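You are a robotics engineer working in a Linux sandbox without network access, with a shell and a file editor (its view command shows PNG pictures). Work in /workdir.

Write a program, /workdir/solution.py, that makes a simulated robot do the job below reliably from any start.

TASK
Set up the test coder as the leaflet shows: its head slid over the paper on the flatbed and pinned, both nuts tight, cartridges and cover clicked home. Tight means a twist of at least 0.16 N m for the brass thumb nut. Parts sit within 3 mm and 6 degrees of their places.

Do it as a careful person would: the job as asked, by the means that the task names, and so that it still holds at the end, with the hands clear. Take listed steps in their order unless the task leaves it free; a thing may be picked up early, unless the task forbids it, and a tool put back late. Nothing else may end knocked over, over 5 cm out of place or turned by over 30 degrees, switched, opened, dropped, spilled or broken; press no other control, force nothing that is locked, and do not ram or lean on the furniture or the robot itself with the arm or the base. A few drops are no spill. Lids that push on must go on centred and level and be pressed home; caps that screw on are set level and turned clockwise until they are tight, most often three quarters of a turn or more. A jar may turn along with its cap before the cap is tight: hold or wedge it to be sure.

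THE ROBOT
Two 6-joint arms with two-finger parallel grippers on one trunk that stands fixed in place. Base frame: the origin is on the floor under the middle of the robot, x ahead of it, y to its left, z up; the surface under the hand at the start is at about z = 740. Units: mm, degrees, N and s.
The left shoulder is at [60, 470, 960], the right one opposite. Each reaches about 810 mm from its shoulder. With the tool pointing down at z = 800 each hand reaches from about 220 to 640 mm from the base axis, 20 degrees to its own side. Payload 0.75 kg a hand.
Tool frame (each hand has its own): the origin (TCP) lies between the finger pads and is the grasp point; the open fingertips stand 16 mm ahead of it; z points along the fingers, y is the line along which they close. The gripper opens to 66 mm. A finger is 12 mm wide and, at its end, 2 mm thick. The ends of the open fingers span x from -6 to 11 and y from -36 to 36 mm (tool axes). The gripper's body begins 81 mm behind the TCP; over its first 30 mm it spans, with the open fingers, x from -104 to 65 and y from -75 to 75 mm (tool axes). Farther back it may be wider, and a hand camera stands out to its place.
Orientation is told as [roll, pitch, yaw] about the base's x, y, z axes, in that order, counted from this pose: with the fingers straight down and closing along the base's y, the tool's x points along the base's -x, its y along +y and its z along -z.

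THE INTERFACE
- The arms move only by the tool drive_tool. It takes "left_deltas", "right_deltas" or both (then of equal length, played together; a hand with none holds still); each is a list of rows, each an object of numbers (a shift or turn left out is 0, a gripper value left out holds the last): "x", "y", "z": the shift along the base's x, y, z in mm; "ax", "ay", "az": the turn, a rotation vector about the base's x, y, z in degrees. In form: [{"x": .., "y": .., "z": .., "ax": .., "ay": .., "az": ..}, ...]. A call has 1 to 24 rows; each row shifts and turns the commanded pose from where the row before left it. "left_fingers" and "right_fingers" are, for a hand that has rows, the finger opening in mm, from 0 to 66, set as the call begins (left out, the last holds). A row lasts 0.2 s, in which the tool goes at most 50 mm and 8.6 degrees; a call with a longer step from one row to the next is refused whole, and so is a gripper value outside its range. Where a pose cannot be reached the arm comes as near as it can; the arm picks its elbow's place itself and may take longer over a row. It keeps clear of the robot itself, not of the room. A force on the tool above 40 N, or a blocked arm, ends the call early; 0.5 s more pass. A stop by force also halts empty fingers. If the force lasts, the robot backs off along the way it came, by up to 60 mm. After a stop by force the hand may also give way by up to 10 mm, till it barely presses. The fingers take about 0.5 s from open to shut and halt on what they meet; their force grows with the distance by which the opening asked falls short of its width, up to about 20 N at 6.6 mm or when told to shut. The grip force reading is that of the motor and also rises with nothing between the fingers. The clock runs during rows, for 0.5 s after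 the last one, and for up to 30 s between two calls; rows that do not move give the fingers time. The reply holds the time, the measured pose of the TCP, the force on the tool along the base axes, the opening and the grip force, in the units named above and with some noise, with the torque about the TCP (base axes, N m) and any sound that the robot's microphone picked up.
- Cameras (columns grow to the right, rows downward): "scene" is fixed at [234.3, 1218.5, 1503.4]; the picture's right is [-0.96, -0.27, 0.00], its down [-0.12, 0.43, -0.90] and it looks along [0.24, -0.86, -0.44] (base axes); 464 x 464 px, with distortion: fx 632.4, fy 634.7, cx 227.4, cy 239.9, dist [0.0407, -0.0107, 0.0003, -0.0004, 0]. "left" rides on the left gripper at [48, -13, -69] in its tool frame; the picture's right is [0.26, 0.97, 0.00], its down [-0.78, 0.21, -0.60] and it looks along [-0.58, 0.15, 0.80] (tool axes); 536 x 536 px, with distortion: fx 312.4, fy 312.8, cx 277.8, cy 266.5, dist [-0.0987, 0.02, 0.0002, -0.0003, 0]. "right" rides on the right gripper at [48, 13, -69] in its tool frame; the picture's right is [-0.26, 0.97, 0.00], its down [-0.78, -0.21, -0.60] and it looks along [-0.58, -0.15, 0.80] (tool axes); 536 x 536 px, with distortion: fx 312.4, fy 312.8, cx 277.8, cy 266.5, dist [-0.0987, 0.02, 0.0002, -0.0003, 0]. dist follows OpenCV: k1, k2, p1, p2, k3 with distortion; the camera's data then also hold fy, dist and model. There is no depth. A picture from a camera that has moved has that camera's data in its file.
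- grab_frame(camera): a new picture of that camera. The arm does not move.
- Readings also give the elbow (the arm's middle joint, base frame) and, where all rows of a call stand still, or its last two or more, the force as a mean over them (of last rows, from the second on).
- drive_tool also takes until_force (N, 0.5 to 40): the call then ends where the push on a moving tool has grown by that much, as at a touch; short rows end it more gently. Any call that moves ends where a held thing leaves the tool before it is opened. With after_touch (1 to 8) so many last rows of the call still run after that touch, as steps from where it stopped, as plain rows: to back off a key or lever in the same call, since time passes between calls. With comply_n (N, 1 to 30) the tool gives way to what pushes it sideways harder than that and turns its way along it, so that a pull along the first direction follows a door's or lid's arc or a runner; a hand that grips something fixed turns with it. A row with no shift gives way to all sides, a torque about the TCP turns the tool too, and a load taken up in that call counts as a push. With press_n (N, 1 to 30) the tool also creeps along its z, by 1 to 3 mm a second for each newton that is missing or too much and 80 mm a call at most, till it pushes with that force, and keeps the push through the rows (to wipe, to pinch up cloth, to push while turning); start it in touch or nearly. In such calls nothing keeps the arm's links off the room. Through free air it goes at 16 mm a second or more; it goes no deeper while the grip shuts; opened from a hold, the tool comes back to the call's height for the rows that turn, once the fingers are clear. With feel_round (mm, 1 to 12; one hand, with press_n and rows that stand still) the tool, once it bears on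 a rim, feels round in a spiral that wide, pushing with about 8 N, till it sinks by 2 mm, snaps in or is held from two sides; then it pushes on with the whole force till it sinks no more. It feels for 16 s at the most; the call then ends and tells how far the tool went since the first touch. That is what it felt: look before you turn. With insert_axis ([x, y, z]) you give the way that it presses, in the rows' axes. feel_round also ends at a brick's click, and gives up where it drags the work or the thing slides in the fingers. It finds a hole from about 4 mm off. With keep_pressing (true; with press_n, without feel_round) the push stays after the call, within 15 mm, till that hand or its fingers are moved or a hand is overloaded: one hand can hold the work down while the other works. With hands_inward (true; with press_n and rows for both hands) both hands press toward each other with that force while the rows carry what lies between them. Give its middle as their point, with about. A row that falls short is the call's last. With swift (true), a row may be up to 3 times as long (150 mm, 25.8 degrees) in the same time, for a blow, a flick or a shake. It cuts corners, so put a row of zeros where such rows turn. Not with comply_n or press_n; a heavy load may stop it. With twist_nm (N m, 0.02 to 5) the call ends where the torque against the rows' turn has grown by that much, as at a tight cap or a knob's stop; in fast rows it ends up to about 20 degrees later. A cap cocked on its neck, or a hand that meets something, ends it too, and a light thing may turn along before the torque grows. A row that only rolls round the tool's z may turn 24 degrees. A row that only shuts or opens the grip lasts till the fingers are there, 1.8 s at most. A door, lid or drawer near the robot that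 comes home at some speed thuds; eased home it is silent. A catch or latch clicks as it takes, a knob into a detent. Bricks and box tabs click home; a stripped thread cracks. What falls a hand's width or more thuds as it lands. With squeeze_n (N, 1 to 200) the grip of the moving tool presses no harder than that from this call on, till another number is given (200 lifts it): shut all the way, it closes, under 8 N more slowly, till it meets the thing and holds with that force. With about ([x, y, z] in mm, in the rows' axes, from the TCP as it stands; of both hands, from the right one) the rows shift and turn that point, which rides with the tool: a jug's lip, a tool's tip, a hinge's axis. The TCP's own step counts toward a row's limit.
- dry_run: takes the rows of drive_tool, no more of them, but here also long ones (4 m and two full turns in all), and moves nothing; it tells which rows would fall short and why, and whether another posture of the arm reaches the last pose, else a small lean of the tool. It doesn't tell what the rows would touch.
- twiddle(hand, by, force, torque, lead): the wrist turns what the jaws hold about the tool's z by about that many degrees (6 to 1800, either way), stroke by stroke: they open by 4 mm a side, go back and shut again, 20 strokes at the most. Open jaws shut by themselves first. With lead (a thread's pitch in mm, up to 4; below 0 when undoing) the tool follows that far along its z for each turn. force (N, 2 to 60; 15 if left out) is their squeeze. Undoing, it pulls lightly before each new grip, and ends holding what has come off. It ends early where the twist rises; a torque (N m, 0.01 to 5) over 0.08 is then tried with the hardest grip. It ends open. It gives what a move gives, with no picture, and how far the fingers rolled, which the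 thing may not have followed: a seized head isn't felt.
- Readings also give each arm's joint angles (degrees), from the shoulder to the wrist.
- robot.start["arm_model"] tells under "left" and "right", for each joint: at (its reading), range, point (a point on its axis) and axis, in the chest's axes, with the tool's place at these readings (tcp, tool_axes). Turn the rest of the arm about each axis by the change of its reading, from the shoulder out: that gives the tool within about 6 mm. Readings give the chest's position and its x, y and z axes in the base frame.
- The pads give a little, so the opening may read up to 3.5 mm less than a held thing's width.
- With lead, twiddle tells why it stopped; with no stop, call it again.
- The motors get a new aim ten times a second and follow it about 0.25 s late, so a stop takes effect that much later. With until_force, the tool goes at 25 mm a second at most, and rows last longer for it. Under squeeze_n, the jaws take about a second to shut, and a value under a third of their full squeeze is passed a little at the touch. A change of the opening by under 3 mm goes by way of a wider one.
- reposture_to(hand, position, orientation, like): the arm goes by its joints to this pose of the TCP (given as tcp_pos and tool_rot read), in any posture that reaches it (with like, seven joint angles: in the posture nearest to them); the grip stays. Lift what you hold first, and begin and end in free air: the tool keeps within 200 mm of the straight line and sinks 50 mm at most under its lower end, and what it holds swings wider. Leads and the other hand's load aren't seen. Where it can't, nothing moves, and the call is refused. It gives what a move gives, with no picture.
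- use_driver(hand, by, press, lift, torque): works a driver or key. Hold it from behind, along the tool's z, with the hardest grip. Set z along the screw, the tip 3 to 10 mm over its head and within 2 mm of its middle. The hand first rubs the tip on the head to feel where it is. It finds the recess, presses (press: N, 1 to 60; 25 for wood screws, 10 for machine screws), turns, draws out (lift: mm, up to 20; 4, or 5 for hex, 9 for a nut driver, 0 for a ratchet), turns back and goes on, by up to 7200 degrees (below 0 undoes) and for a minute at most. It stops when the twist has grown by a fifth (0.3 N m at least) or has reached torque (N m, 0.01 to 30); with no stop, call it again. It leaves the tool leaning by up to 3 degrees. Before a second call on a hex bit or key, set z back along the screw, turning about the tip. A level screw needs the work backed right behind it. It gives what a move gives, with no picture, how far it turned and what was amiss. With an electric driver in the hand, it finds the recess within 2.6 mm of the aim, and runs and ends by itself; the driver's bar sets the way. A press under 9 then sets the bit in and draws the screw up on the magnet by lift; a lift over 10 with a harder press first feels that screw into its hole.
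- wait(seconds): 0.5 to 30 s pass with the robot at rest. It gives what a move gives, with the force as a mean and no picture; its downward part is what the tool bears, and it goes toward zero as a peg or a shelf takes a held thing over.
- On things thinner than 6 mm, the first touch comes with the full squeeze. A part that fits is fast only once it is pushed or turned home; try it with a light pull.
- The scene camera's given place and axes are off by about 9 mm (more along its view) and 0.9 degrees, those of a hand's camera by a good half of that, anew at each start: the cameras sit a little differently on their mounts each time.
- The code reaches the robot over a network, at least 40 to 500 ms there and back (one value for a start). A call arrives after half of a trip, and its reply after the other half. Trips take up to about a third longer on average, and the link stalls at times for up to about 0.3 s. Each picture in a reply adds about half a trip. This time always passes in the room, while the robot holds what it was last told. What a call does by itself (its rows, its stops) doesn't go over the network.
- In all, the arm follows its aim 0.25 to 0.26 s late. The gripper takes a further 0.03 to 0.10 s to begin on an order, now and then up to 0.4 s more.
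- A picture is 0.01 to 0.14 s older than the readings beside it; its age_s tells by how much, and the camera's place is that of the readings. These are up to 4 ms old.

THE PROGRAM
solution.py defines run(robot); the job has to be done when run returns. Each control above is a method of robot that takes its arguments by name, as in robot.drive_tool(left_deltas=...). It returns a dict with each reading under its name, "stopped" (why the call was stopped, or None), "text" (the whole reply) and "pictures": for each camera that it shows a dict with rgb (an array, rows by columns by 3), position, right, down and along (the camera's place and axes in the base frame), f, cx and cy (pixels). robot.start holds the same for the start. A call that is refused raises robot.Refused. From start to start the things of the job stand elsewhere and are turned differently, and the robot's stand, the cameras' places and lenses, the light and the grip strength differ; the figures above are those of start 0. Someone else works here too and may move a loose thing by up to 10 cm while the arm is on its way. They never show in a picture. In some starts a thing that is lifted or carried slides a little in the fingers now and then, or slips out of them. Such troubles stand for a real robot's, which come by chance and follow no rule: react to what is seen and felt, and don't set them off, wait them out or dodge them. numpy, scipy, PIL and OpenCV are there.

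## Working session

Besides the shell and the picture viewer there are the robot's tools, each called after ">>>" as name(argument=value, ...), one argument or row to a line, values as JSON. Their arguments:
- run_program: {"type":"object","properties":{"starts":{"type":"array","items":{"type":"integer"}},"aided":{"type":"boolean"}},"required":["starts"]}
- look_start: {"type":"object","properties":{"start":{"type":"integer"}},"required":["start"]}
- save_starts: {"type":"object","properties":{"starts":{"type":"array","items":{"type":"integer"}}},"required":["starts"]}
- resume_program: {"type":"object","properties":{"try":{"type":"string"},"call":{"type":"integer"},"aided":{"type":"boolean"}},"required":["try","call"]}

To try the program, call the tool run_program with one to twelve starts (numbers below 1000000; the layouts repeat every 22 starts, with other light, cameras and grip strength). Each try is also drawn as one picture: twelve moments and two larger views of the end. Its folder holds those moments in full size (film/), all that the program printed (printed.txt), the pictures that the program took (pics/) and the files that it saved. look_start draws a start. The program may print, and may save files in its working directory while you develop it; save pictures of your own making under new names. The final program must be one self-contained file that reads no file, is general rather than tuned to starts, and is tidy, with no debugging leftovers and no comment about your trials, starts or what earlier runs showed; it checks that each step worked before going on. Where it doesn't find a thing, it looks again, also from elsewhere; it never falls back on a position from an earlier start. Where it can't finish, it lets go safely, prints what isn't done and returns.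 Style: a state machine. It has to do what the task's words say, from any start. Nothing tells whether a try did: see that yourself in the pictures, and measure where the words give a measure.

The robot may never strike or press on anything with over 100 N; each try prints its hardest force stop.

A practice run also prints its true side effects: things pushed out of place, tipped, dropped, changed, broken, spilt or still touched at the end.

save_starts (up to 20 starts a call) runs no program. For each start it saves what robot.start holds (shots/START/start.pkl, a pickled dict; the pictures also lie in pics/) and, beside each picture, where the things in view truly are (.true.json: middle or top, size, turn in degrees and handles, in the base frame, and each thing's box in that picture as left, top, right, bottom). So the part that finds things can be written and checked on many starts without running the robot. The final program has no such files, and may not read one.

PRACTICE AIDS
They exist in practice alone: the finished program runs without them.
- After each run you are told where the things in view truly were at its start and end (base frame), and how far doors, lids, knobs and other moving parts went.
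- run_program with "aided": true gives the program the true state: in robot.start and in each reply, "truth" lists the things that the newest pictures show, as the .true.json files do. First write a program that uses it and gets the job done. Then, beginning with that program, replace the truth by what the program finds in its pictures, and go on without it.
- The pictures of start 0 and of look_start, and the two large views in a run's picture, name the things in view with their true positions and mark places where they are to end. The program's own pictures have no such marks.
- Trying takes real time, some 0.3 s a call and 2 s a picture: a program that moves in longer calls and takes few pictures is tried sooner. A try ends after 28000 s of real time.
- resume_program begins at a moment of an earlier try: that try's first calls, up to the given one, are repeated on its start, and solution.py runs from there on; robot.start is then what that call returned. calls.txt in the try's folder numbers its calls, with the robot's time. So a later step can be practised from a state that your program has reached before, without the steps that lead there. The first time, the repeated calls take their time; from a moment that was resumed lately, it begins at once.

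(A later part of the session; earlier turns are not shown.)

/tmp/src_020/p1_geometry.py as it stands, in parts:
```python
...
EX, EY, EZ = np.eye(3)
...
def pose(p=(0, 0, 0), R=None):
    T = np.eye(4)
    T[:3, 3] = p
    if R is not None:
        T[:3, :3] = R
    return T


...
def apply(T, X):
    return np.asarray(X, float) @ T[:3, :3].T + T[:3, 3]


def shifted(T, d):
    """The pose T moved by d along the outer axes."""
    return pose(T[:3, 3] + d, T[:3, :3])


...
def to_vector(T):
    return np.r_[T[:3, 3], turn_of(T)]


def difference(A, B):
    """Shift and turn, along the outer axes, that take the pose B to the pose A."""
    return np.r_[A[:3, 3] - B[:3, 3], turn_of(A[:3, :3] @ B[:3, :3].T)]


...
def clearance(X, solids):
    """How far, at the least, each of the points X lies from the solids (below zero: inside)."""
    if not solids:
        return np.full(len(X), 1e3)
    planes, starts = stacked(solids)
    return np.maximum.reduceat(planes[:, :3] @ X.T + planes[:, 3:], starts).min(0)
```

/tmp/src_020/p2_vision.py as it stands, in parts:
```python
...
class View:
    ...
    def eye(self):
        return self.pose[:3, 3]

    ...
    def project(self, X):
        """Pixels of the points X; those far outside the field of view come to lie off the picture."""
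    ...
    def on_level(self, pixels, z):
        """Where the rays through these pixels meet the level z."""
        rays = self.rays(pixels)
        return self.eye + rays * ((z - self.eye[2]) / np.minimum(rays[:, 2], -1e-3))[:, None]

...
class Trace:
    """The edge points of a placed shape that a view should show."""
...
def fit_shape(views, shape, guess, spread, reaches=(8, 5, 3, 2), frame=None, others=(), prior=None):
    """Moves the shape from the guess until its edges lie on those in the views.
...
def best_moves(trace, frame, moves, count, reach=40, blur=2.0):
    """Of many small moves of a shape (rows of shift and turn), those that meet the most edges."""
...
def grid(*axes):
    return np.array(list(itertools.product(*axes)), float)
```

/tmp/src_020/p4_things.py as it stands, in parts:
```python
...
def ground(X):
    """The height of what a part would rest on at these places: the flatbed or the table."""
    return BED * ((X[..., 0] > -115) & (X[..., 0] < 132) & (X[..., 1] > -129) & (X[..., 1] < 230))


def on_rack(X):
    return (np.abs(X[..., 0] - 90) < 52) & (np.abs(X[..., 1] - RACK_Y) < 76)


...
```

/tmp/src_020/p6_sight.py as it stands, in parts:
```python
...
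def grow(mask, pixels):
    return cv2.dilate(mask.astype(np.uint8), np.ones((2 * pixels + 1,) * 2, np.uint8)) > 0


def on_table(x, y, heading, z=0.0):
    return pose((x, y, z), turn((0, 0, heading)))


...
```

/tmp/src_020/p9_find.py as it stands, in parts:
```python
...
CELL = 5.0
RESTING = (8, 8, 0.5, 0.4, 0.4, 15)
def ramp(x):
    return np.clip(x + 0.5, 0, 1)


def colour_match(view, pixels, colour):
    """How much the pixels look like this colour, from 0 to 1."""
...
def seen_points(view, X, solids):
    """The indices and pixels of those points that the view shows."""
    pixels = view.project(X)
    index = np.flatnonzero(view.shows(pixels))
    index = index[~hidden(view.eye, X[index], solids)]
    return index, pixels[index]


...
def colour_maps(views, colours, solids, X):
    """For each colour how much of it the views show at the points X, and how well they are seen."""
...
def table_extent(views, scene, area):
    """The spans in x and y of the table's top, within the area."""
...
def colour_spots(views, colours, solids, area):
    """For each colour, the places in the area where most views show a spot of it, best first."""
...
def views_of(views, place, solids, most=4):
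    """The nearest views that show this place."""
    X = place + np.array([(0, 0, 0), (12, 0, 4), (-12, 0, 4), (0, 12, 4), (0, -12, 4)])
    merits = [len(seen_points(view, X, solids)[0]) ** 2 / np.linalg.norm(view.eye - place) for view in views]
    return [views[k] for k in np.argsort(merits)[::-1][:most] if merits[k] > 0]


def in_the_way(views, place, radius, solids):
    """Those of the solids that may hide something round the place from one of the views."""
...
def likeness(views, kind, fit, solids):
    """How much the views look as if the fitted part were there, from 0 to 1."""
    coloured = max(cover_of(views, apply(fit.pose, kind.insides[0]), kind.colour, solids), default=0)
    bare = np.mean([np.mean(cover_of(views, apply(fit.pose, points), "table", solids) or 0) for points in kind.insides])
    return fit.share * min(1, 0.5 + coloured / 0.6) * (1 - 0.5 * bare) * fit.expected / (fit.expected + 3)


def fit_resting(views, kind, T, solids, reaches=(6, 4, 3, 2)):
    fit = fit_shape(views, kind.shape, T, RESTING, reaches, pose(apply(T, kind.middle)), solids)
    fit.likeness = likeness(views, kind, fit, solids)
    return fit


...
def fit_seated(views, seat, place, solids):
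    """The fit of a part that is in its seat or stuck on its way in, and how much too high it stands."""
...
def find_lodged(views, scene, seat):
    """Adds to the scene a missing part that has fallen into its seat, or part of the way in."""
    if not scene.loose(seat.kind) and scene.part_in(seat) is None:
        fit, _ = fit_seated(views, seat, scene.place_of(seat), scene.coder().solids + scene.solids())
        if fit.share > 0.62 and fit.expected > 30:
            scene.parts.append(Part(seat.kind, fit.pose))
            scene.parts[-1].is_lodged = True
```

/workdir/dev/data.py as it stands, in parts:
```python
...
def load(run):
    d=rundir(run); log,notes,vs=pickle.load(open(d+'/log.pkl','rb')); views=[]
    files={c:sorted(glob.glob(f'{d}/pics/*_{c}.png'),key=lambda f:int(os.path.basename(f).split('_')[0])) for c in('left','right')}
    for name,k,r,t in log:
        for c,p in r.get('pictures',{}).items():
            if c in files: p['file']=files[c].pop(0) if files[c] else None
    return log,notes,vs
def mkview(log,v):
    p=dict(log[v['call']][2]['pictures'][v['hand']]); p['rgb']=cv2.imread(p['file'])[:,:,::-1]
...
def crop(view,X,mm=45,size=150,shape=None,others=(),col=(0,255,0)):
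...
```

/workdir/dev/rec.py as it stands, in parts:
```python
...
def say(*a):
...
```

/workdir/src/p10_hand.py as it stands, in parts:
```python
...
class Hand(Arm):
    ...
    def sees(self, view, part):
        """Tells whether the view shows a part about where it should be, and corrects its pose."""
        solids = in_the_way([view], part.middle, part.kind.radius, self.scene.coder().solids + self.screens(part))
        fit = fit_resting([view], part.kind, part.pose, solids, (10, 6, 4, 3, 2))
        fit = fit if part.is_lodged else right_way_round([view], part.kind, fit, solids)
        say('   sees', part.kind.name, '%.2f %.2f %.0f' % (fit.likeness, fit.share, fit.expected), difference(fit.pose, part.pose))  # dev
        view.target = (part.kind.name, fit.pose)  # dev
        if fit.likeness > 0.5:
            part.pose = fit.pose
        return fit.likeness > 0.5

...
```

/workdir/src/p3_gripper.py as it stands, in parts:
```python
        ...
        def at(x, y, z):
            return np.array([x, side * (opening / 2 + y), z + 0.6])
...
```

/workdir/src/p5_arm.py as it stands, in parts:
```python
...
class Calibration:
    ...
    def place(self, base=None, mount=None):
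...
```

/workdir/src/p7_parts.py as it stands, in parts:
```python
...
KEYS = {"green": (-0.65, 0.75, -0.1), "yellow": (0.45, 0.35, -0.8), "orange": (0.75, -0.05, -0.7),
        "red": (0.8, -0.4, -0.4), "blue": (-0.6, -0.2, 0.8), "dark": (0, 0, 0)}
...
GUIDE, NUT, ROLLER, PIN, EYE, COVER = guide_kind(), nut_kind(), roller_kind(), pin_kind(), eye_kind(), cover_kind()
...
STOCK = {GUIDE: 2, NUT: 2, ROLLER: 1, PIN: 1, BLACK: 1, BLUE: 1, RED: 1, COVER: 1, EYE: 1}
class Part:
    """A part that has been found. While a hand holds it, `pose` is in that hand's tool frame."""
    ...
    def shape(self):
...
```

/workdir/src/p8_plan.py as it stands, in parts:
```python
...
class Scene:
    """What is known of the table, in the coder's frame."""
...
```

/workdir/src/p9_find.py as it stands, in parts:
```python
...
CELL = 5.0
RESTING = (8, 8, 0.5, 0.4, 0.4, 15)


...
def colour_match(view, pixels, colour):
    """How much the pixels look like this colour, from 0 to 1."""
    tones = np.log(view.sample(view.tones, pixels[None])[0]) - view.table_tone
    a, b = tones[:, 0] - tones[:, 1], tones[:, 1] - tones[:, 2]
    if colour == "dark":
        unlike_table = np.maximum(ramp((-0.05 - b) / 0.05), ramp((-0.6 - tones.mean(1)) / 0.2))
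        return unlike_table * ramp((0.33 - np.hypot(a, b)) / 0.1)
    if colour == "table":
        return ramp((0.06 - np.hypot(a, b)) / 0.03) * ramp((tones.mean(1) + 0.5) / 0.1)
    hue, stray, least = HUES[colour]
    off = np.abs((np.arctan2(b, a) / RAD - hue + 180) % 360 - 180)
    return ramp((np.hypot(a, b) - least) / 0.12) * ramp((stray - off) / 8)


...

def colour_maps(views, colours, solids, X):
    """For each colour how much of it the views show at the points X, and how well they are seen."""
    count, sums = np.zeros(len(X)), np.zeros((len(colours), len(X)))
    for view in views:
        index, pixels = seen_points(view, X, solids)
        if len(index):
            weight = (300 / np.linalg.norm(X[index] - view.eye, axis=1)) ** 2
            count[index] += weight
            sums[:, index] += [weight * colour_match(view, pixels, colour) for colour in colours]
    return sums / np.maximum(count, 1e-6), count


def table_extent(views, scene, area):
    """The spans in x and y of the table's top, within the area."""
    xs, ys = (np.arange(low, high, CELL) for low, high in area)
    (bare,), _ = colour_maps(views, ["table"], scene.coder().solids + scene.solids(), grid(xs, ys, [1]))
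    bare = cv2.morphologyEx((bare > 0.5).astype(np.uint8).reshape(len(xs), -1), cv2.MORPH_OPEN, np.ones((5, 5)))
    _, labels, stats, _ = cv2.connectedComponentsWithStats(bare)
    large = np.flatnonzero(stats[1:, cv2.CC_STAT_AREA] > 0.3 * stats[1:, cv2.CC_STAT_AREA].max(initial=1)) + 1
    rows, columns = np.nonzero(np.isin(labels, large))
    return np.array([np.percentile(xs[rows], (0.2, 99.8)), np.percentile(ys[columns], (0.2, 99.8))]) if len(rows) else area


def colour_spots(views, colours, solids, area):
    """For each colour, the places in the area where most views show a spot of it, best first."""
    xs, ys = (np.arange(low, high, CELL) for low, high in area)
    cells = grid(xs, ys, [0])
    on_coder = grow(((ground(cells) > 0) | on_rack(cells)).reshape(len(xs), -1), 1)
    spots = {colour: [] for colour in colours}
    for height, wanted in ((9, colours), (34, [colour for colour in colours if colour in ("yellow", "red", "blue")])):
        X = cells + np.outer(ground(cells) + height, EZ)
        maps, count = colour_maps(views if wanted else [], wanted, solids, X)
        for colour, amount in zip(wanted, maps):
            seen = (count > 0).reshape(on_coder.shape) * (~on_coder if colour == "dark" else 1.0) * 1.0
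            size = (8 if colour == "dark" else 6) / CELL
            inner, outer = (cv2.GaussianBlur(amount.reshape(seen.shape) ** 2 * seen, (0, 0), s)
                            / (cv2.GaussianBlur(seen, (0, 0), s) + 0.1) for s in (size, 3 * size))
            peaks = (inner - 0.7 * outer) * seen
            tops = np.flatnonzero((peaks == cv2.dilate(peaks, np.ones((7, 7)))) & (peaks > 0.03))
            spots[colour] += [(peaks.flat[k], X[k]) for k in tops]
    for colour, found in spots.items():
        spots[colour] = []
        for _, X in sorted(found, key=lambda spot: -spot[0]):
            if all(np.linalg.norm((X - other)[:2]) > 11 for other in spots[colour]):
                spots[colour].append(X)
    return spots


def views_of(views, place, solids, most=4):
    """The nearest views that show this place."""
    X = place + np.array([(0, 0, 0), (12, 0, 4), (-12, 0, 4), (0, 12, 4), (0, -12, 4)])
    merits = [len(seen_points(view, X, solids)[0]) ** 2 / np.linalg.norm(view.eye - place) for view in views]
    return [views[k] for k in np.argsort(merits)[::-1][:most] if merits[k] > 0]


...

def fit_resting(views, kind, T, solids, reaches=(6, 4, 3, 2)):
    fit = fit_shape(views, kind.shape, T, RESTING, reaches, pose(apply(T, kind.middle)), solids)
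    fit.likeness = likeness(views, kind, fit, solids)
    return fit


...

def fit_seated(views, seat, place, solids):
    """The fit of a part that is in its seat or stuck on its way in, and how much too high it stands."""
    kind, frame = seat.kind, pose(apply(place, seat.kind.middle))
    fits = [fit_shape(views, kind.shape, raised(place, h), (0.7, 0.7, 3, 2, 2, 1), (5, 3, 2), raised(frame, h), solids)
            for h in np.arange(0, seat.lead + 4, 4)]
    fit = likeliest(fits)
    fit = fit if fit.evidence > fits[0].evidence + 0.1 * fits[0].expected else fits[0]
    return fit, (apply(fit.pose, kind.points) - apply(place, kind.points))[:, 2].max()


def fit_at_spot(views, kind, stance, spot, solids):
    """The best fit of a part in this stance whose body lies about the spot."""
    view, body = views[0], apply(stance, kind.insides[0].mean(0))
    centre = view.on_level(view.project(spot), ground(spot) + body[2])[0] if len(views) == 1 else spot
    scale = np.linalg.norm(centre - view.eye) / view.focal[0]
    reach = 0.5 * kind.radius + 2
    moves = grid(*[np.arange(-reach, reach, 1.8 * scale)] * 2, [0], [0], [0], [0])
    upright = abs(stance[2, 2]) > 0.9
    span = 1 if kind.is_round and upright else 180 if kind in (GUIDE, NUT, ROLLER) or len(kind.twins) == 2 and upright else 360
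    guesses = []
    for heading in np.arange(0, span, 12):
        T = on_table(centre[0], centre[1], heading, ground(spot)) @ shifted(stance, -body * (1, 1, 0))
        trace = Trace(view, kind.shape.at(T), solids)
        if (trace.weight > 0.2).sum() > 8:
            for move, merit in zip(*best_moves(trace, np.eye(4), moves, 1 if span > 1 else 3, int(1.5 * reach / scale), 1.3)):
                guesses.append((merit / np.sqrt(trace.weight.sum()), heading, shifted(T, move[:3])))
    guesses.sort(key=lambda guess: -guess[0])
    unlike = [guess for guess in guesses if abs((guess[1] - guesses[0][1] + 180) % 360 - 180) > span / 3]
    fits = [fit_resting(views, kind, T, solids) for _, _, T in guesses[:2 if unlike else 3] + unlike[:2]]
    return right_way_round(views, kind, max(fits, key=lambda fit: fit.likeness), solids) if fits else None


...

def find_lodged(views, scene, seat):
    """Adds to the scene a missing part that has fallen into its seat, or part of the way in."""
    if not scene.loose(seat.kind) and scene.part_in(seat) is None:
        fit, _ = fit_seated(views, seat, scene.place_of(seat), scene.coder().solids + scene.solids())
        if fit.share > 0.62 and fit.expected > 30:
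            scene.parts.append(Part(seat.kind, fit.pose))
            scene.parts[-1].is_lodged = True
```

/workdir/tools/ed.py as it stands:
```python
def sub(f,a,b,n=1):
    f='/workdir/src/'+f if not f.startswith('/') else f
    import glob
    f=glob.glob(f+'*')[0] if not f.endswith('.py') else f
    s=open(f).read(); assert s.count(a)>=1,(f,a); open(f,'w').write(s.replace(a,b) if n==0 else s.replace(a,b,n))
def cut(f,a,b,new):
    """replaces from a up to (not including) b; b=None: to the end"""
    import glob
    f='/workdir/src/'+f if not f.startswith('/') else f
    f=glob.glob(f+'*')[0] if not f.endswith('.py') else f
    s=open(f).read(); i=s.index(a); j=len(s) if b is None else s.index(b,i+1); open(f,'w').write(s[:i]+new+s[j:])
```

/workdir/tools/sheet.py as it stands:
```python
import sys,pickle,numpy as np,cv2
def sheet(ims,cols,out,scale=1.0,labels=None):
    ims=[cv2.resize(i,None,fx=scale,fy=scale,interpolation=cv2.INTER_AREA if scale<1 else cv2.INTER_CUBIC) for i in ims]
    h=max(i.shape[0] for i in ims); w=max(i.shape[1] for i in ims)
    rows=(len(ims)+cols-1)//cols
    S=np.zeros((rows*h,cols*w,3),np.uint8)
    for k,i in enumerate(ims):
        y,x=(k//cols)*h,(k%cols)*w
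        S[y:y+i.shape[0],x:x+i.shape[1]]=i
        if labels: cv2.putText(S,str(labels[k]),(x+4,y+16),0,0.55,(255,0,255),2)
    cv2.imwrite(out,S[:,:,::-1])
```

```bash
cd /workdir; cat src/p1_*.py | sed -n 60,211p; grep -n "REST" runs/020_start*/say.txt runs/019_start*/say.txt | cut -c1-120 | head -5; grep -B8 "REST" runs/020_start*/say.txt | grep "FETCH\|REST" | sed 's/say.txt//' | cut -c6-110 | grep -A1 "black\|cover" | grep "22.9"
```

```text
def from_vector(v):
    return pose(v[:3], turn(v[3:]))


def to_vector(T):
    return np.r_[T[:3, 3], turn_of(T)]


def difference(A, B):
    """Shift and turn, along the outer axes, that take the pose B to the pose A."""
    return np.r_[A[:3, 3] - B[:3, 3], turn_of(A[:3, :3] @ B[:3, :3].T)]


def displaced(T, d):
    return pose(T[:3, 3] + d[:3], turn(d[3:]) @ T[:3, :3])


def angle_between(a, b):
    return np.arccos(np.clip(unit(a) @ unit(b), -1, 1)) / RAD


def turn_onto(a, b):
    """The least rotation that takes the direction a to the direction b."""
    return turn(unit(np.cross(a, b)) * angle_between(a, b))


def rectangle(x0, x1, y0, y1):
    return np.array([(x0, y0), (x1, y0), (x1, y1), (x0, y1)], float)


def circle(x, y, r, sides=32):
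    a = np.arange(sides) * 2 * np.pi / sides
    return np.c_[x + r * np.cos(a), y + r * np.sin(a)]


class Shape:
    """Convex solids, with points along the edges that a camera may see of them.

    An edge point is a row of: place, tangent, the normals of the two faces that meet there, the
    way out of the thing, a colour key (inside less outside; zero for any contrast), the weight as
    an outline and the weight as a crease.
    """

    PLACE, TANGENT, FACE_A, FACE_B, OUT, KEY = (slice(k, k + 3) for k in range(0, 18, 3))
    OUTLINE, CREASE = 18, 19

    def __init__(self, step=3.0):
        self.step = step
        self.edges = np.zeros((0, 20))
        self.solids = []
        self.corners = []

    def line(self, a, b, face_a, face_b, out, key, outline, crease, frame):
        a, b = np.asarray(a, float), np.asarray(b, float)
        count = max(1, int(np.linalg.norm(b - a) / self.step + 0.5))
        places = a + np.outer((np.arange(count) + 0.5) / count, b - a)
        ways = np.array([unit(b - a), face_a, face_b, unit(out)]) @ frame[:3, :3].T
        rest = np.r_[ways.ravel(), key, outline, crease]
        self.edges = np.vstack([self.edges, np.c_[apply(frame, places), np.tile(rest, (count, 1))]])

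    def prism(self, outline, z0, z1, key=(0, 0, 0), weight=1.0, crease=0.6, foot=1.0, head=1.0,
              frame=np.eye(4)):
        """A solid over a convex counter-clockwise outline; one of many sides counts as round."""
        outline = np.asarray(outline, float)
        ahead = np.roll(outline, -1, 0)
        normals = unit(np.c_[(ahead - outline)[:, ::-1] * (1, -1), np.zeros(len(outline))])
        is_round = len(outline) > 12
        for a, b, n, before in zip(outline, ahead, normals, np.roll(normals, 1, 0)):
            for z, cap, share in ((z0, -EZ, foot), (z1, EZ, head)):
                if weight * share:
                    self.line((*a, z), (*b, z), n, cap, n + cap, key, weight * share, crease * share, frame)
            if weight:
                self.line((*a, z0), (*a, z1), n, before, n + before, key, weight,
                          0 if is_round else crease, frame)
        keep = slice(None, None, max(1, len(outline) // 12) if is_round else 1)
        planes = np.c_[normals, -(normals[:, :2] * outline).sum(1)][keep]
        planes = np.vstack([planes, (0, 0, -1, z0), (0, 0, 1, -z1)])
        self.solids.append(planes @ inverse(frame))
        self.corners.append(apply(frame, [(*p, z) for p in outline[keep] for z in (z0, z1)]))
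        return self

    def box(self, x0, x1, y0, y1, z0, z1, **style):
        return self.prism(rectangle(x0, x1, y0, y1), z0, z1, **style)

    def cylinder(self, x, y, r, z0, z1, **style):
        return self.prism(circle(x, y, r, 32 if r > 5 else 16), z0, z1, **style)

    def hull(self, points):
        """A solid round these points, with no edges to look for."""
        points = np.asarray(points, float)
        self.solids.append(np.unique(ConvexHull(points).equations.round(5), axis=0))
        self.corners.append(points)
        return self

    def patch(self, outline, z, key=(0, 0, 0), weight=1.0, sides=None, frame=np.eye(4)):
        """A flat mark on a face whose normal is the frame's z."""
        for k, (a, b) in enumerate(zip(outline, np.roll(outline, -1, 0))):
            if sides is None or k in sides:
                out = (b[1] - a[1], a[0] - b[0], 0)
                self.line((*a, z), (*b, z), EZ, EZ, out, key, weight, weight, frame)
        return self

    def hole(self, x, y, r, z, weight=1.5, frame=np.eye(4)):
        return self.patch(circle(x, y, r, 16 if r < 6 else 28), z, DARK, weight, frame=frame)

    def at(self, T):
        moved = Shape(self.step)
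        moved.edges = self.edges.copy()
        moved.edges[:, :15] = (self.edges[:, :15].reshape(-1, 3) @ T[:3, :3].T).reshape(-1, 15)
        moved.edges[:, self.PLACE] += T[:3, 3]
        back = inverse(T)
        moved.solids = [planes @ back for planes in self.solids]
        moved.corners = [apply(T, c) for c in self.corners]
        return moved

    def __add__(self, other):
        both = Shape(self.step)
        both.edges = np.vstack([self.edges, other.edges])
        both.solids = self.solids + other.solids
        both.corners = self.corners + other.corners
        return both


DARK = (-0.58, -0.58, -0.58)
BRIGHT = (0.58, 0.58, 0.58)


def stacked(solids):
    return np.vstack(solids), np.cumsum([0] + [len(s) for s in solids[:-1]])


def hidden(eye, X, solids, skin=0.4):
    """Which of the points X a solid hides from the eye."""
    if not solids or not len(X):
        return np.zeros(len(X), bool)
    planes, starts = stacked(solids)
    planes = planes.astype(np.float32)
    near = (planes[:, :3] @ eye + planes[:, 3] + skin).astype(np.float32)[:, None]
    far = planes[:, :3] @ X.T.astype(np.float32) + (planes[:, 3:] + skin)
    with np.errstate(divide="ignore", invalid="ignore"):
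        t = near / (near - far)
    enter = np.where(near > 0, np.where(far >= 0, 2, t), 0)
    leave = np.where((near <= 0) & (far > 0), t, 1)
    return (np.maximum.reduceat(enter, starts) < np.minimum.reduceat(leave, starts)).any(0)


def clearance(X, solids):
    """How far, at the least, each of the points X lies from the solids (below zero: inside)."""
    if not solids:
        return np.full(len(X), 1e3)
    planes, starts = stacked(solids)
    return np.maximum.reduceat(planes[:, :3] @ X.T + planes[:, 3:], starts).min(0)
runs/020_start0/say.txt:66:[91] REST cost 1.2 [-19.7 117.6  22.9   0.    0.    0. ] lean 15
runs/020_start13/say.txt:251:[421] REST cost 8.1 [ -36.7 -367.7    9.9  -66.4   71.1   66.4] lean 15
runs/020_start13/say.txt:284:[461] REST cost 0.8 [-76.  162.3  22.9   0.    0.  -60. ] lean 0
runs/020_start13/say.txt:334:[525] REST cost 0.8 [-76.  162.3  22.9   0.    0.  120. ] lean 0
runs/020_start13/say.txt:413:[614] REST cost 0.4 [ -61.3  150.9   22.9   -0.    -0.  -120. ] lean 8
```

```bash
cd /workdir; PYTHONPATH=tools python3 - <<'E'
from ed import *
sub('p9_', 'RESTING = (8, 8, 0.5, 0.4, 0.4, 15)\n', 'RESTING, TUMBLED = (8, 8, 0.5, 0.4, 0.4, 15), (8, 8, 8, 12, 12, 12)\n')
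sub('p9_', '''    if colour == "table":''', '''    if colour == "black":
        return ramp((-0.5 - tones.mean(1)) / 0.6) * ramp((0.33 - np.hypot(a, b)) / 0.1)
    if colour == "table":''')
cut('p9_', 'def colour_spots(', 'def views_of(', '''def colour_spots(views, colour, solids, area, heights):
    """The places in the area, at these heights over the ground, where most views show a spot of the colour."""
    xs, ys = (np.arange(low, high, CELL) for low, high in area)
    cells = grid(xs, ys, [0])
    on_coder = grow(((ground(cells) > 0) | on_rack(cells)).reshape(len(xs), -1), 1)
    size, found, spots = (8 if colour in ("dark", "black") else 6) / CELL, [], []
    for height in heights:
        X = cells + np.outer(ground(cells) + height, EZ)
        amount, count = (each.reshape(on_coder.shape) for each in colour_map(views, colour, solids, X))
        seen = 1.0 * (count > 0) * (~on_coder if colour == "dark" else 1)
        inner, outer = (cv2.GaussianBlur(amount ** 2 * seen, (0, 0), s) / (cv2.GaussianBlur(seen, (0, 0), s) + 0.1)
                        for s in (size, 3 * size))
        peaks = (inner - 0.7 * outer) * seen
        tops = np.flatnonzero((peaks == cv2.dilate(peaks, np.ones((7, 7)))) & (peaks > 0.03))
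        found += [(peaks.flat[k], X[k]) for k in tops]
    for _, X in sorted(found, key=lambda spot: -spot[0]):
        if all(np.linalg.norm((X - other)[:2]) > 11 for other in spots):
            spots.append(X)
    return spots


''')
cut('p9_', 'def colour_maps(', 'def table_extent(', '''def colour_map(views, colour, solids, X):
    """How much of the colour the views show at the points X, and how well these are seen."""
    count, total = np.zeros(len(X)), np.zeros(len(X))
    for view in views:
        index, pixels = seen_points(view, X, solids)
        if len(index):
            weight = (300 / np.linalg.norm(X[index] - view.eye, axis=1)) ** 2
            count[index] += weight
            total[index] += weight * colour_match(view, pixels, colour)
    return total / np.maximum(count, 1e-6), count


''')
sub('p9_', '''    (bare,), _ = colour_maps(views, ["table"], scene''', '''    bare, _ = colour_map(views, "table", scene''')
cut('p9_', 'def fit_resting(', 'def fit_seated(', '''def fit_part(views, kind, T, solids, reaches=(6, 4, 3, 2), spread=RESTING):
    fit = fit_shape(views, kind.shape, T, spread, reaches, pose(apply(T, kind.middle)), solids)
    fit.likeness = likeness(views, kind, fit, solids)
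    return fit


def buried(kind, T, solids):
    """The share of a part's skin that would lie within the solids or the ground."""
    skin = apply(T, kind.skin)
    return ((clearance(skin, solids) < -3) | (skin[:, 2] < -3)).mean()


def right_way_round(views, kind, fit, solids):
    """The fit, or that of the part's double if the views bear that out better."""
    if kind.double is None:
        return fit
    return max(fit, fit_part(views, kind, fit.pose @ kind.double, solids),
               key=lambda each: each.evidence - 200 * buried(kind, each.pose, solids))


''')
cut('p9_', 'def fit_at_spot(', 'def find_lodged(', '''def best_guesses(view, kind, poses, solids, count=1, blur=1.3):
    """The poses, each shifted sideways to where it meets the most edges in the view; best first."""
    scale = np.linalg.norm(poses[0][:3, 3] - view.eye) / view.focal[0]
    reach, guesses = 0.5 * kind.radius + 2, []
    moves = grid(*[np.arange(-reach, reach, 1.4 * blur * scale)] * 2, [0], [0], [0], [0])
    for T in poses:
        trace = Trace(view, kind.shape.at(T), solids)
        if (trace.weight > 0.2).sum() > 8:
            for move, merit in zip(*best_moves(trace, np.eye(4), moves, count, int(1.5 * reach / scale), blur)):
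                guesses.append((merit / np.sqrt(trace.weight.sum()), shifted(T, move[:3])))
    return [T for _, T in sorted(guesses, key=lambda guess: -guess[0])]


def fit_at_spot(views, kind, stance, spot, solids):
    """The best fit of a part in this stance whose body lies about the spot."""
    view, body = views[0], apply(stance, kind.insides[0].mean(0))
    centre = view.on_level(view.project(spot), ground(spot) + body[2])[0] if len(views) == 1 else spot
    upright = abs(stance[2, 2]) > 0.9
    span = 1 if kind.is_round and upright else 180 if kind in (GUIDE, NUT, ROLLER) or len(kind.twins) == 2 and upright else 360
    poses = [on_table(*centre[:2], heading, ground(spot)) @ shifted(stance, -body * (1, 1, 0)) for heading in range(0, span, 12)]
    guesses = best_guesses(view, kind, poses, solids, 1 if span > 1 else 3)
    unlike = [T for T in guesses if np.linalg.norm(difference(T, guesses[0])[3:]) > span / 3]
    fits = [fit_part(views, kind, T, solids) for T in guesses[:2 if unlike else 3] + unlike[:2]]
    return right_way_round(views, kind, max(fits, key=lambda fit: fit.likeness), solids) if fits else None


def fit_tumbled(views, kind, spot, solids):
    """The best fit of a part whose body lies about the spot, turned in any way."""
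    turns = Rotation.random(300 if kind.is_round or kind is ROLLER else 1200, random_state=0).as_matrix()
    poses = [pose(spot - R @ kind.insides[0].mean(0), R) for R in turns]
    guesses = best_guesses(views[0], kind, poses, solids, blur=2.5)
    fits = [fit_part(views, kind, T, solids, (12, 9, 6, 4), TUMBLED) for T in guesses[:30]]
    fits = [fit_part(views, kind, fit.pose, solids, spread=TUMBLED) for fit in sorted(fits, key=lambda fit: -fit.likeness)[:6]]
    fits = [fit for fit in fits if buried(kind, fit.pose, solids) < 0.1]
    return right_way_round(views, kind, max(fits, key=lambda fit: fit.likeness), solids) if fits else None


def find_parts(views, scene, area, witnesses=1, least=0.62):
    """Adds to the scene those of the missing parts that so many of the views show at rest within the area."""
    def missing(colour):
        return [kind for kind in STOCK if kind.colour == colour and sum(part.kind is kind for part in scene.parts) < STOCK[kind]]

    def is_taken(place):
        return clearance(place[None], scene.solids())[0] < 3

    def accept(fit, kind):
        if kind in missing(kind.colour) and not is_taken(apply(fit.pose, kind.middle)) and buried(kind, fit.pose, coder) < 0.15:
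            scene.parts.append(Part(kind, fit.pose))
            scene.parts[-1].fit = fit  # dev

    coder = scene.coder().solids
    for colour in filter(missing, KEYS):
        spots = colour_spots(views, colour, coder + scene.solids(), area, (9, 34) if colour in ("yellow", "red", "blue") else (9,))
        doubtful = []
        for stances in (slice(0, 1), slice(1, None)):
            for spot in spots[:10 if stances.start == 0 else 4]:
                near = views_of(views, spot, coder + scene.solids()) if missing(colour) and not is_taken(spot) else []
                if len(near) >= witnesses:
                    solids = in_the_way(near, spot, 70, coder + scene.solids())
                    fits = [(fit_at_spot(near, kind, stance, spot, solids), kind)
                            for kind in missing(colour) for stance in kind.stances[stances]]
                    fit, kind = max(fits, key=lambda each: each[0].likeness if each[0] else 0, default=(None, None))
                    if fit and fit.likeness > 0.76:
                        accept(fit, kind)
                    elif fit and fit.likeness > least:
                        doubtful.append((fit, kind))
        for fit, kind in sorted(doubtful, key=lambda each: -each[0].likeness):
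            accept(fit, kind)


def find_tumbled(views, scene, kind, area):
    """Adds to the scene a part that has fallen onto the coder, or leans on something."""
    everything, fits = scene.coder().solids + scene.solids(), []
    for spot in colour_spots(views, "black" if kind.colour == "dark" else kind.colour, everything, area, (9, 20, 32, 46, 62))[:4]:
        near = views_of(views, spot, everything)
        if len(near) > 1:
            fit = fit_tumbled(near, kind, spot, in_the_way(near, spot, 70, everything))
            say('   tumbled', spot, fit and ('%.2f %.2f %.0f' % (fit.likeness, fit.share, fit.expected), to_vector(fit.pose)))  # dev
            fits += [fit] if fit else []
    fit = max(fits, key=lambda fit: fit.likeness, default=None)
    if fit and fit.likeness > 0.55:
        scene.parts.append(Part(kind, fit.pose))


''')
sub('p10_', 'fit = fit_resting([view]', 'fit = fit_part([view]')
E
grep -n "fit_resting\|colour_maps" src/*.py; cat tools/t_find.py; python3 - <<'E'
import sys; sys.path.insert(0,'/workdir/dev')
from data import *
for d in sorted(glob.glob('/workdir/runs/0[12][09]_start*')):
    try: log,notes,vs=load(d)
    except: continue
    out={}
    for v in vs:
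        for n,T,s in v.get('parts',[]):
            if not s and n in('cover','black cartridge','roller') and ground(T[:3,3])>0: out.setdefault((n,tuple(T[:3,3].round(-1))),[]).append(v['call'])
    if out: print(d[-11:],[(k[0],[int(x) for x in k[1]],c) for k,c in out.items()])
E
```

```text
import os; os.environ['OPENBLAS_NUM_THREADS']='1'
import sys,pickle,time; sys.path.insert(0,'/workdir/src'); sys.path.insert(0,'/workdir/tools')
from p6_sight import *
from layouts import things
np.set_printoptions(precision=2,suppress=True,linewidth=200)
M=coder_frame()+coder_head().at(pose((0,HEAD_PARKED,0))); out={}; noms=[]
for s in range(24):
    d=pickle.load(open(f'shots/{s}/start.pkl','rb')); H=[t for t in things(s) if t['name']=='coder head'][0]['centre']; T0=pose((H[0]-74,H[1]-147,740))
    for h in('left','right'):
        t=time.time(); v=View(d['pictures'][h]); m,sh=find_mount([v],[66],MOUNTS[h]); v.pose=m; v.blind=grow(v.outline_mask(finger_solids(66)),3)
        noms.append(difference(inverse(pose(d[h+'_tcp_pos'],Rotation.from_euler('xyz',d[h+'_tool_rot'],degrees=True).as_matrix()@FINGERS_DOWN))@v.told,MOUNTS[h]))
        v.pose=v.told@inverse(MOUNTS[h])@m
        if 1:
            G=flatbed_guesses(v); t1=time.time()
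            for i,g in enumerate(G):
                F=fit_coder(v,M,g,search=True)
                if F.share>.65: break
            T1=F.pose
        print(s,h,i,difference(F.pose,T0),round(F.share,2),round(F.expected),round(t1-t,1),round(time.time()-t1,1)); out[s,h]=(inverse(F.pose)@v.pose,v.blind,F.share)
pickle.dump(out,open('dev/startviews.pkl','wb')); noms=np.array(noms); print(noms[::2].mean(0),noms[1::2].mean(0),noms.std(0))
020_start13 [('black cartridge', [-80, 160, 20], [471]), ('cover', [-60, 150, 20], [624])]
/020_start3 [('black cartridge', [-70, 170, 20], [416]), ('cover', [-60, 160, 20], [541])]
/020_start6 [('cover', [-60, 160, 20], [572])]
```

```bash
cd /workdir; cat > tools/t_tumble.py <<'E'
import sys; sys.path.insert(0,'/workdir/dev')
from data import *
import p9_find
p9_find.say=lambda *a:print(*a)
kinds={k.name:k for k in STOCK}; ims=[]
def case(run,lo,hi,name,where=None):
    log,notes,vs=load(run); vv=[v for v in vs if lo<=v['call']<=hi] if lo>=0 else vs[lo:]
    views=[mkview(log,v) for v in vv]; sc=Scene(); sc.head_y,sc.leaflet=vv[0]['head_y'],vv[0]['leaflet']; k=kinds[name]
    sc.parts=[Part(kinds[n],T) for n,T,s in vv[0]['parts']]; old=None
    if where is None: old=[p for p in sc.parts if p.kind is k][-1]; sc.parts.remove(old); where=old.middle
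    n=len(sc.parts); t=time.time(); print(run,name,len(views),'views; true',where,flush=True)
    find_tumbled(views,sc,k,np.array(where[:2])[:,None]+(-120,160))
    if len(sc.parts)>n:
        p=sc.parts[-1]; print('  => middle off',p.middle-where,'axis',p.pose[:3,2],'t %.0f'%(time.time()-t),flush=True)
        for v in views_of(views,p.middle,sc.coder().solids,2): ims.append(crop(v,p.middle,70,260,p.shape,sc.coder().solids))
    else: print('  => none','t %.0f'%(time.time()-t),flush=True)
C=[('020_start17',521,528,'photo eye',(-55,-30,35)),('020_start18',358,365,'roller',(61.5,-250,20)),('020_start18',358,374,'cover',(0,0,0)),('020_start17',521,528,'black cartridge',(0,0,0)),
('020_start3',-2,0,'roller'),('020_start3',-2,0,'cover'),('020_start6',-2,0,'photo eye'),('020_start6',-2,0,'lock pin'),('020_start7',-2,0,'thumb nut'),('020_start7',-2,0,'paper guide'),('020_start17',521,528,'cover'),('020_start17',521,528,'roller')]
for a in sys.argv[2:]: case(*C[int(a)])
if ims: sheet(ims,6,'/workdir/view/%s.png'%sys.argv[1])
E
(timeout 560 python3 tools/t_tumble.py a 0 1 2 3 10 > /tmp/a.txt 2>&1 & timeout 560 python3 tools/t_tumble.py b 4 5 6 7 8 9 11 > /tmp/b.txt 2>&1; wait); cat /tmp/a.txt /tmp/b.txt | cut -c1-150
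```

```text
020_start17 photo eye 4 views; true (-55, -30, 35)
   tumbled [-45.  -30.   42.9] ('0.70 0.72 230', array([-78.9, -28.8,  31.7, 115. ,   3.9, 128.1]))
   tumbled [-50.   60.   68.9] ('0.56 0.57 141', array([ -50.5,   47.9,   92.2,  -65.8, -151.8,  -23.4]))
   tumbled [-45.   50.   84.9] ('0.41 0.41 184', array([-13.7,  49.1,  80. , -65. , -83.9,  39.2]))
   tumbled [-55.  -60.   68.9] ('0.48 0.52 151', array([ -46.2,  -52.6,   90.8,   -2.9, -165.6,   17.5]))
  => middle off [ 0.4 -0.2 -0.6] axis [ 1.  -0.1  0.1] t 30
020_start18 roller 4 views; true (61.5, -250, 20)
   tumbled [  61.5 -215.     9. ] ('0.76 0.81 416', array([  54. , -247.8,   28.8,   -0.1,  138.3,    0. ]))
   tumbled [  61.5 -275.     9. ] ('0.71 0.74 330', array([  53. , -246.2,   10.1,    7.4,   50.6,    4.2]))
   tumbled [  56.5 -265.    46. ] ('0.57 0.60 421', array([  61.1, -253.4,   20.1,   -6.3,   24.2,  177.3]))
   tumbled [ 116.5 -290.    20. ] ('0.55 0.56 216', array([  72.6, -261.3,   20.7, -133.9,    0.2, -120.3]))
  => middle off [-0.2  2.3  0.6] axis [ 0.7  0.  -0.7] t 30
020_start18 cover 8 views; true (0, 0, 0)
   tumbled [ 35.  130.   68.9] ('0.43 0.44 480', array([ 46.9, 119.7,  77.6, -97.2,  89.6,  52.2]))
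   tumbled [ 30.  120.   84.9] ('0.38 0.38 431', array([  33.1,   97.2,  111. ,    1.2, -178.2,    9.3]))
   tumbled [ 65.  130.   31.9] None
   tumbled [-95.   60.   31.9] None
  => none t 84
020_start17 black cartridge 4 views; true (0, 0, 0)
   tumbled [135. -45.  20.] None
   tumbled [-100.    60.    31.9] None
  => none t 27
020_start17 cover 4 views; true [34.4 -0.2 93.7]
   tumbled [54.4 24.8 68.9] None
   tumbled [39.4 49.8 31.9] None
   tumbled [-55.6 -50.2  31.9] None
  => none t 64
020_start3 roller 2 views; true [-96.7   0.   33.9]
  => none t 1
020_start3 cover 2 views; true [34.4  0.1 93.7]
   tumbled [-85.6  45.1  68.9] ('0.68 0.71 239', array([-61.9,  10.5,  29.6,   4.3,  10. ,  -0.3]))
   tumbled [29.4 45.1 68.9] ('0.77 0.78 255', array([  29. ,    3.6,  126.5, -173.6,   -1.3,  -29.4]))
   tumbled [-85.6 -29.9  68.9] ('0.56 0.61 214', array([ -53.2,   -7.8,   88.8, -122.7, -120.6,   24.8]))
   tumbled [-85.6  -4.9  84.9] ('0.63 0.66 275', array([ -43.3,    2.7,  129.5,    0.1, -168.6,   -7.4]))
  => middle off [2.9 5.3 9.2] axis [ 0.3  0.1 -0.9] t 101
020_start6 photo eye 2 views; true [34.4 57.4 66.6]
   tumbled [-55.6  52.4  68.9] ('0.62 0.65 77', array([ -49.1,   33.4,   86.3, -102.5,  114.8,   48.8]))
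   tumbled [-55.6 -62.6  68.9] ('0.58 0.60 102', array([ -49.7,  -65.8,   96. ,   95.8, -147.3,  -11.7]))
   tumbled [44.4 87.4 54.9] ('0.31 0.70 21', array([  31.9,   60.2,   82. , -117.3, -106.5,  -57.1]))
  => middle off [-87.1  -8.8   0.9] axis [-0.1  0.6 -0.8] t 15
020_start6 lock pin 2 views; true [114.8   0.2 118.7]
   tumbled [219.8  60.2  62. ] ('0.26 0.39 52', array([221.8,  82.5,  66. ,  63.9,  81.3, -87.2]))
  => none t 4
020_start7 thumb nut 2 views; true [-54.6  61.1  47.5]
   tumbled [-54.6  61.1  68.9] ('0.86 0.88 107', array([-56.7,  59.5,  40.1,   9.3,   8.7, 168. ]))
   tumbled [50.4 56.1 68.9] None
   tumbled [-59.6 -48.9  54.9] ('0.42 0.87 77', array([-54.1, -60.1,  37.6,  -1.4,  -5.8, 159.7]))
   tumbled [55.4 66.1 31.9] ('0.40 0.95 16', array([  54.7,   61.7,   25.9,   72.1,    1.4, -113.4]))
  => middle off [-1.1 -0.8  1.1] axis [0.1 0.1 1. ] t 18
020_start7 paper guide 2 views; true [-38.6 -61.1  30.9]
   tumbled [-28.6 -51.1  54.9] ('0.76 0.78 163', array([ -38.5,  -61.3,   22.6,    2.7,    2. , -179.3]))
   tumbled [-28.6  58.9  54.9] ('0.73 0.75 84', array([-37.1,  61.9,  46.5, 176.9,   0.3, -26.4]))
   tumbled [-33.6 -36.1  84.9] ('0.45 0.45 174', array([-37.8, -28.6,  91.4,  82.7,   0.1,   0.6]))
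   tumbled [-23.6  73.9  31.9] ('0.36 0.74 103', array([-40.4,  61.7,  41.5,   0.2, 171.1,  -1.9]))
  => middle off [-0.1 -0.3 -0.3] axis [-0. -0.  1.] t 49
020_start17 roller 4 views; true [-96.7   0.   33.9]
   tumbled [-96.7 -25.   31.9] ('0.83 0.83 421', array([-99.5,  -3.3,  22.8,  24. ,   0.3, 178.3]))
   tumbled [-96.7  30.   31.9] ('0.83 0.83 421', array([ -95.2,   -3.1,   44.6,   -0.1, -173.4,    0.3]))
   tumbled [28.3 45.  68.9] ('0.36 0.37 101', array([  63. ,   31.4,   65.4,  -47.5,  -95.2, -105. ]))
  => middle off [ 0.1 -3.2 -0.5] axis [0.3 0.  1. ] t 26
```

```bash
cd /workdir; python3 - <<'E'
import sys; sys.path.insert(0,'/workdir/dev')
from data import *
ims=[]
for run in ('020_start3','020_start6','020_start13'):
    log,notes,vs=load(run)
    for v in vs:
        if v.get('target') and 'cartridge' in v['target'][0] and len(ims)<12:
            w=mkview(log,v); ims.append(crop(w,apply(v['target'][1],(0,0,30)),48,260))
    n=0
    for v in vs:
        if v.get('held') and 'cartridge' in v['held'][0] and n<2 and 'red' in v['held'][0]:
            w=mkview(log,v); w.pose=v['mount']; ims.append(crop(w,apply(v['held'][1],(0,0,30)),48,260)); n+=1
sheet(ims,6,'/workdir/view/a.png')
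E
```

```text
(no output)
```

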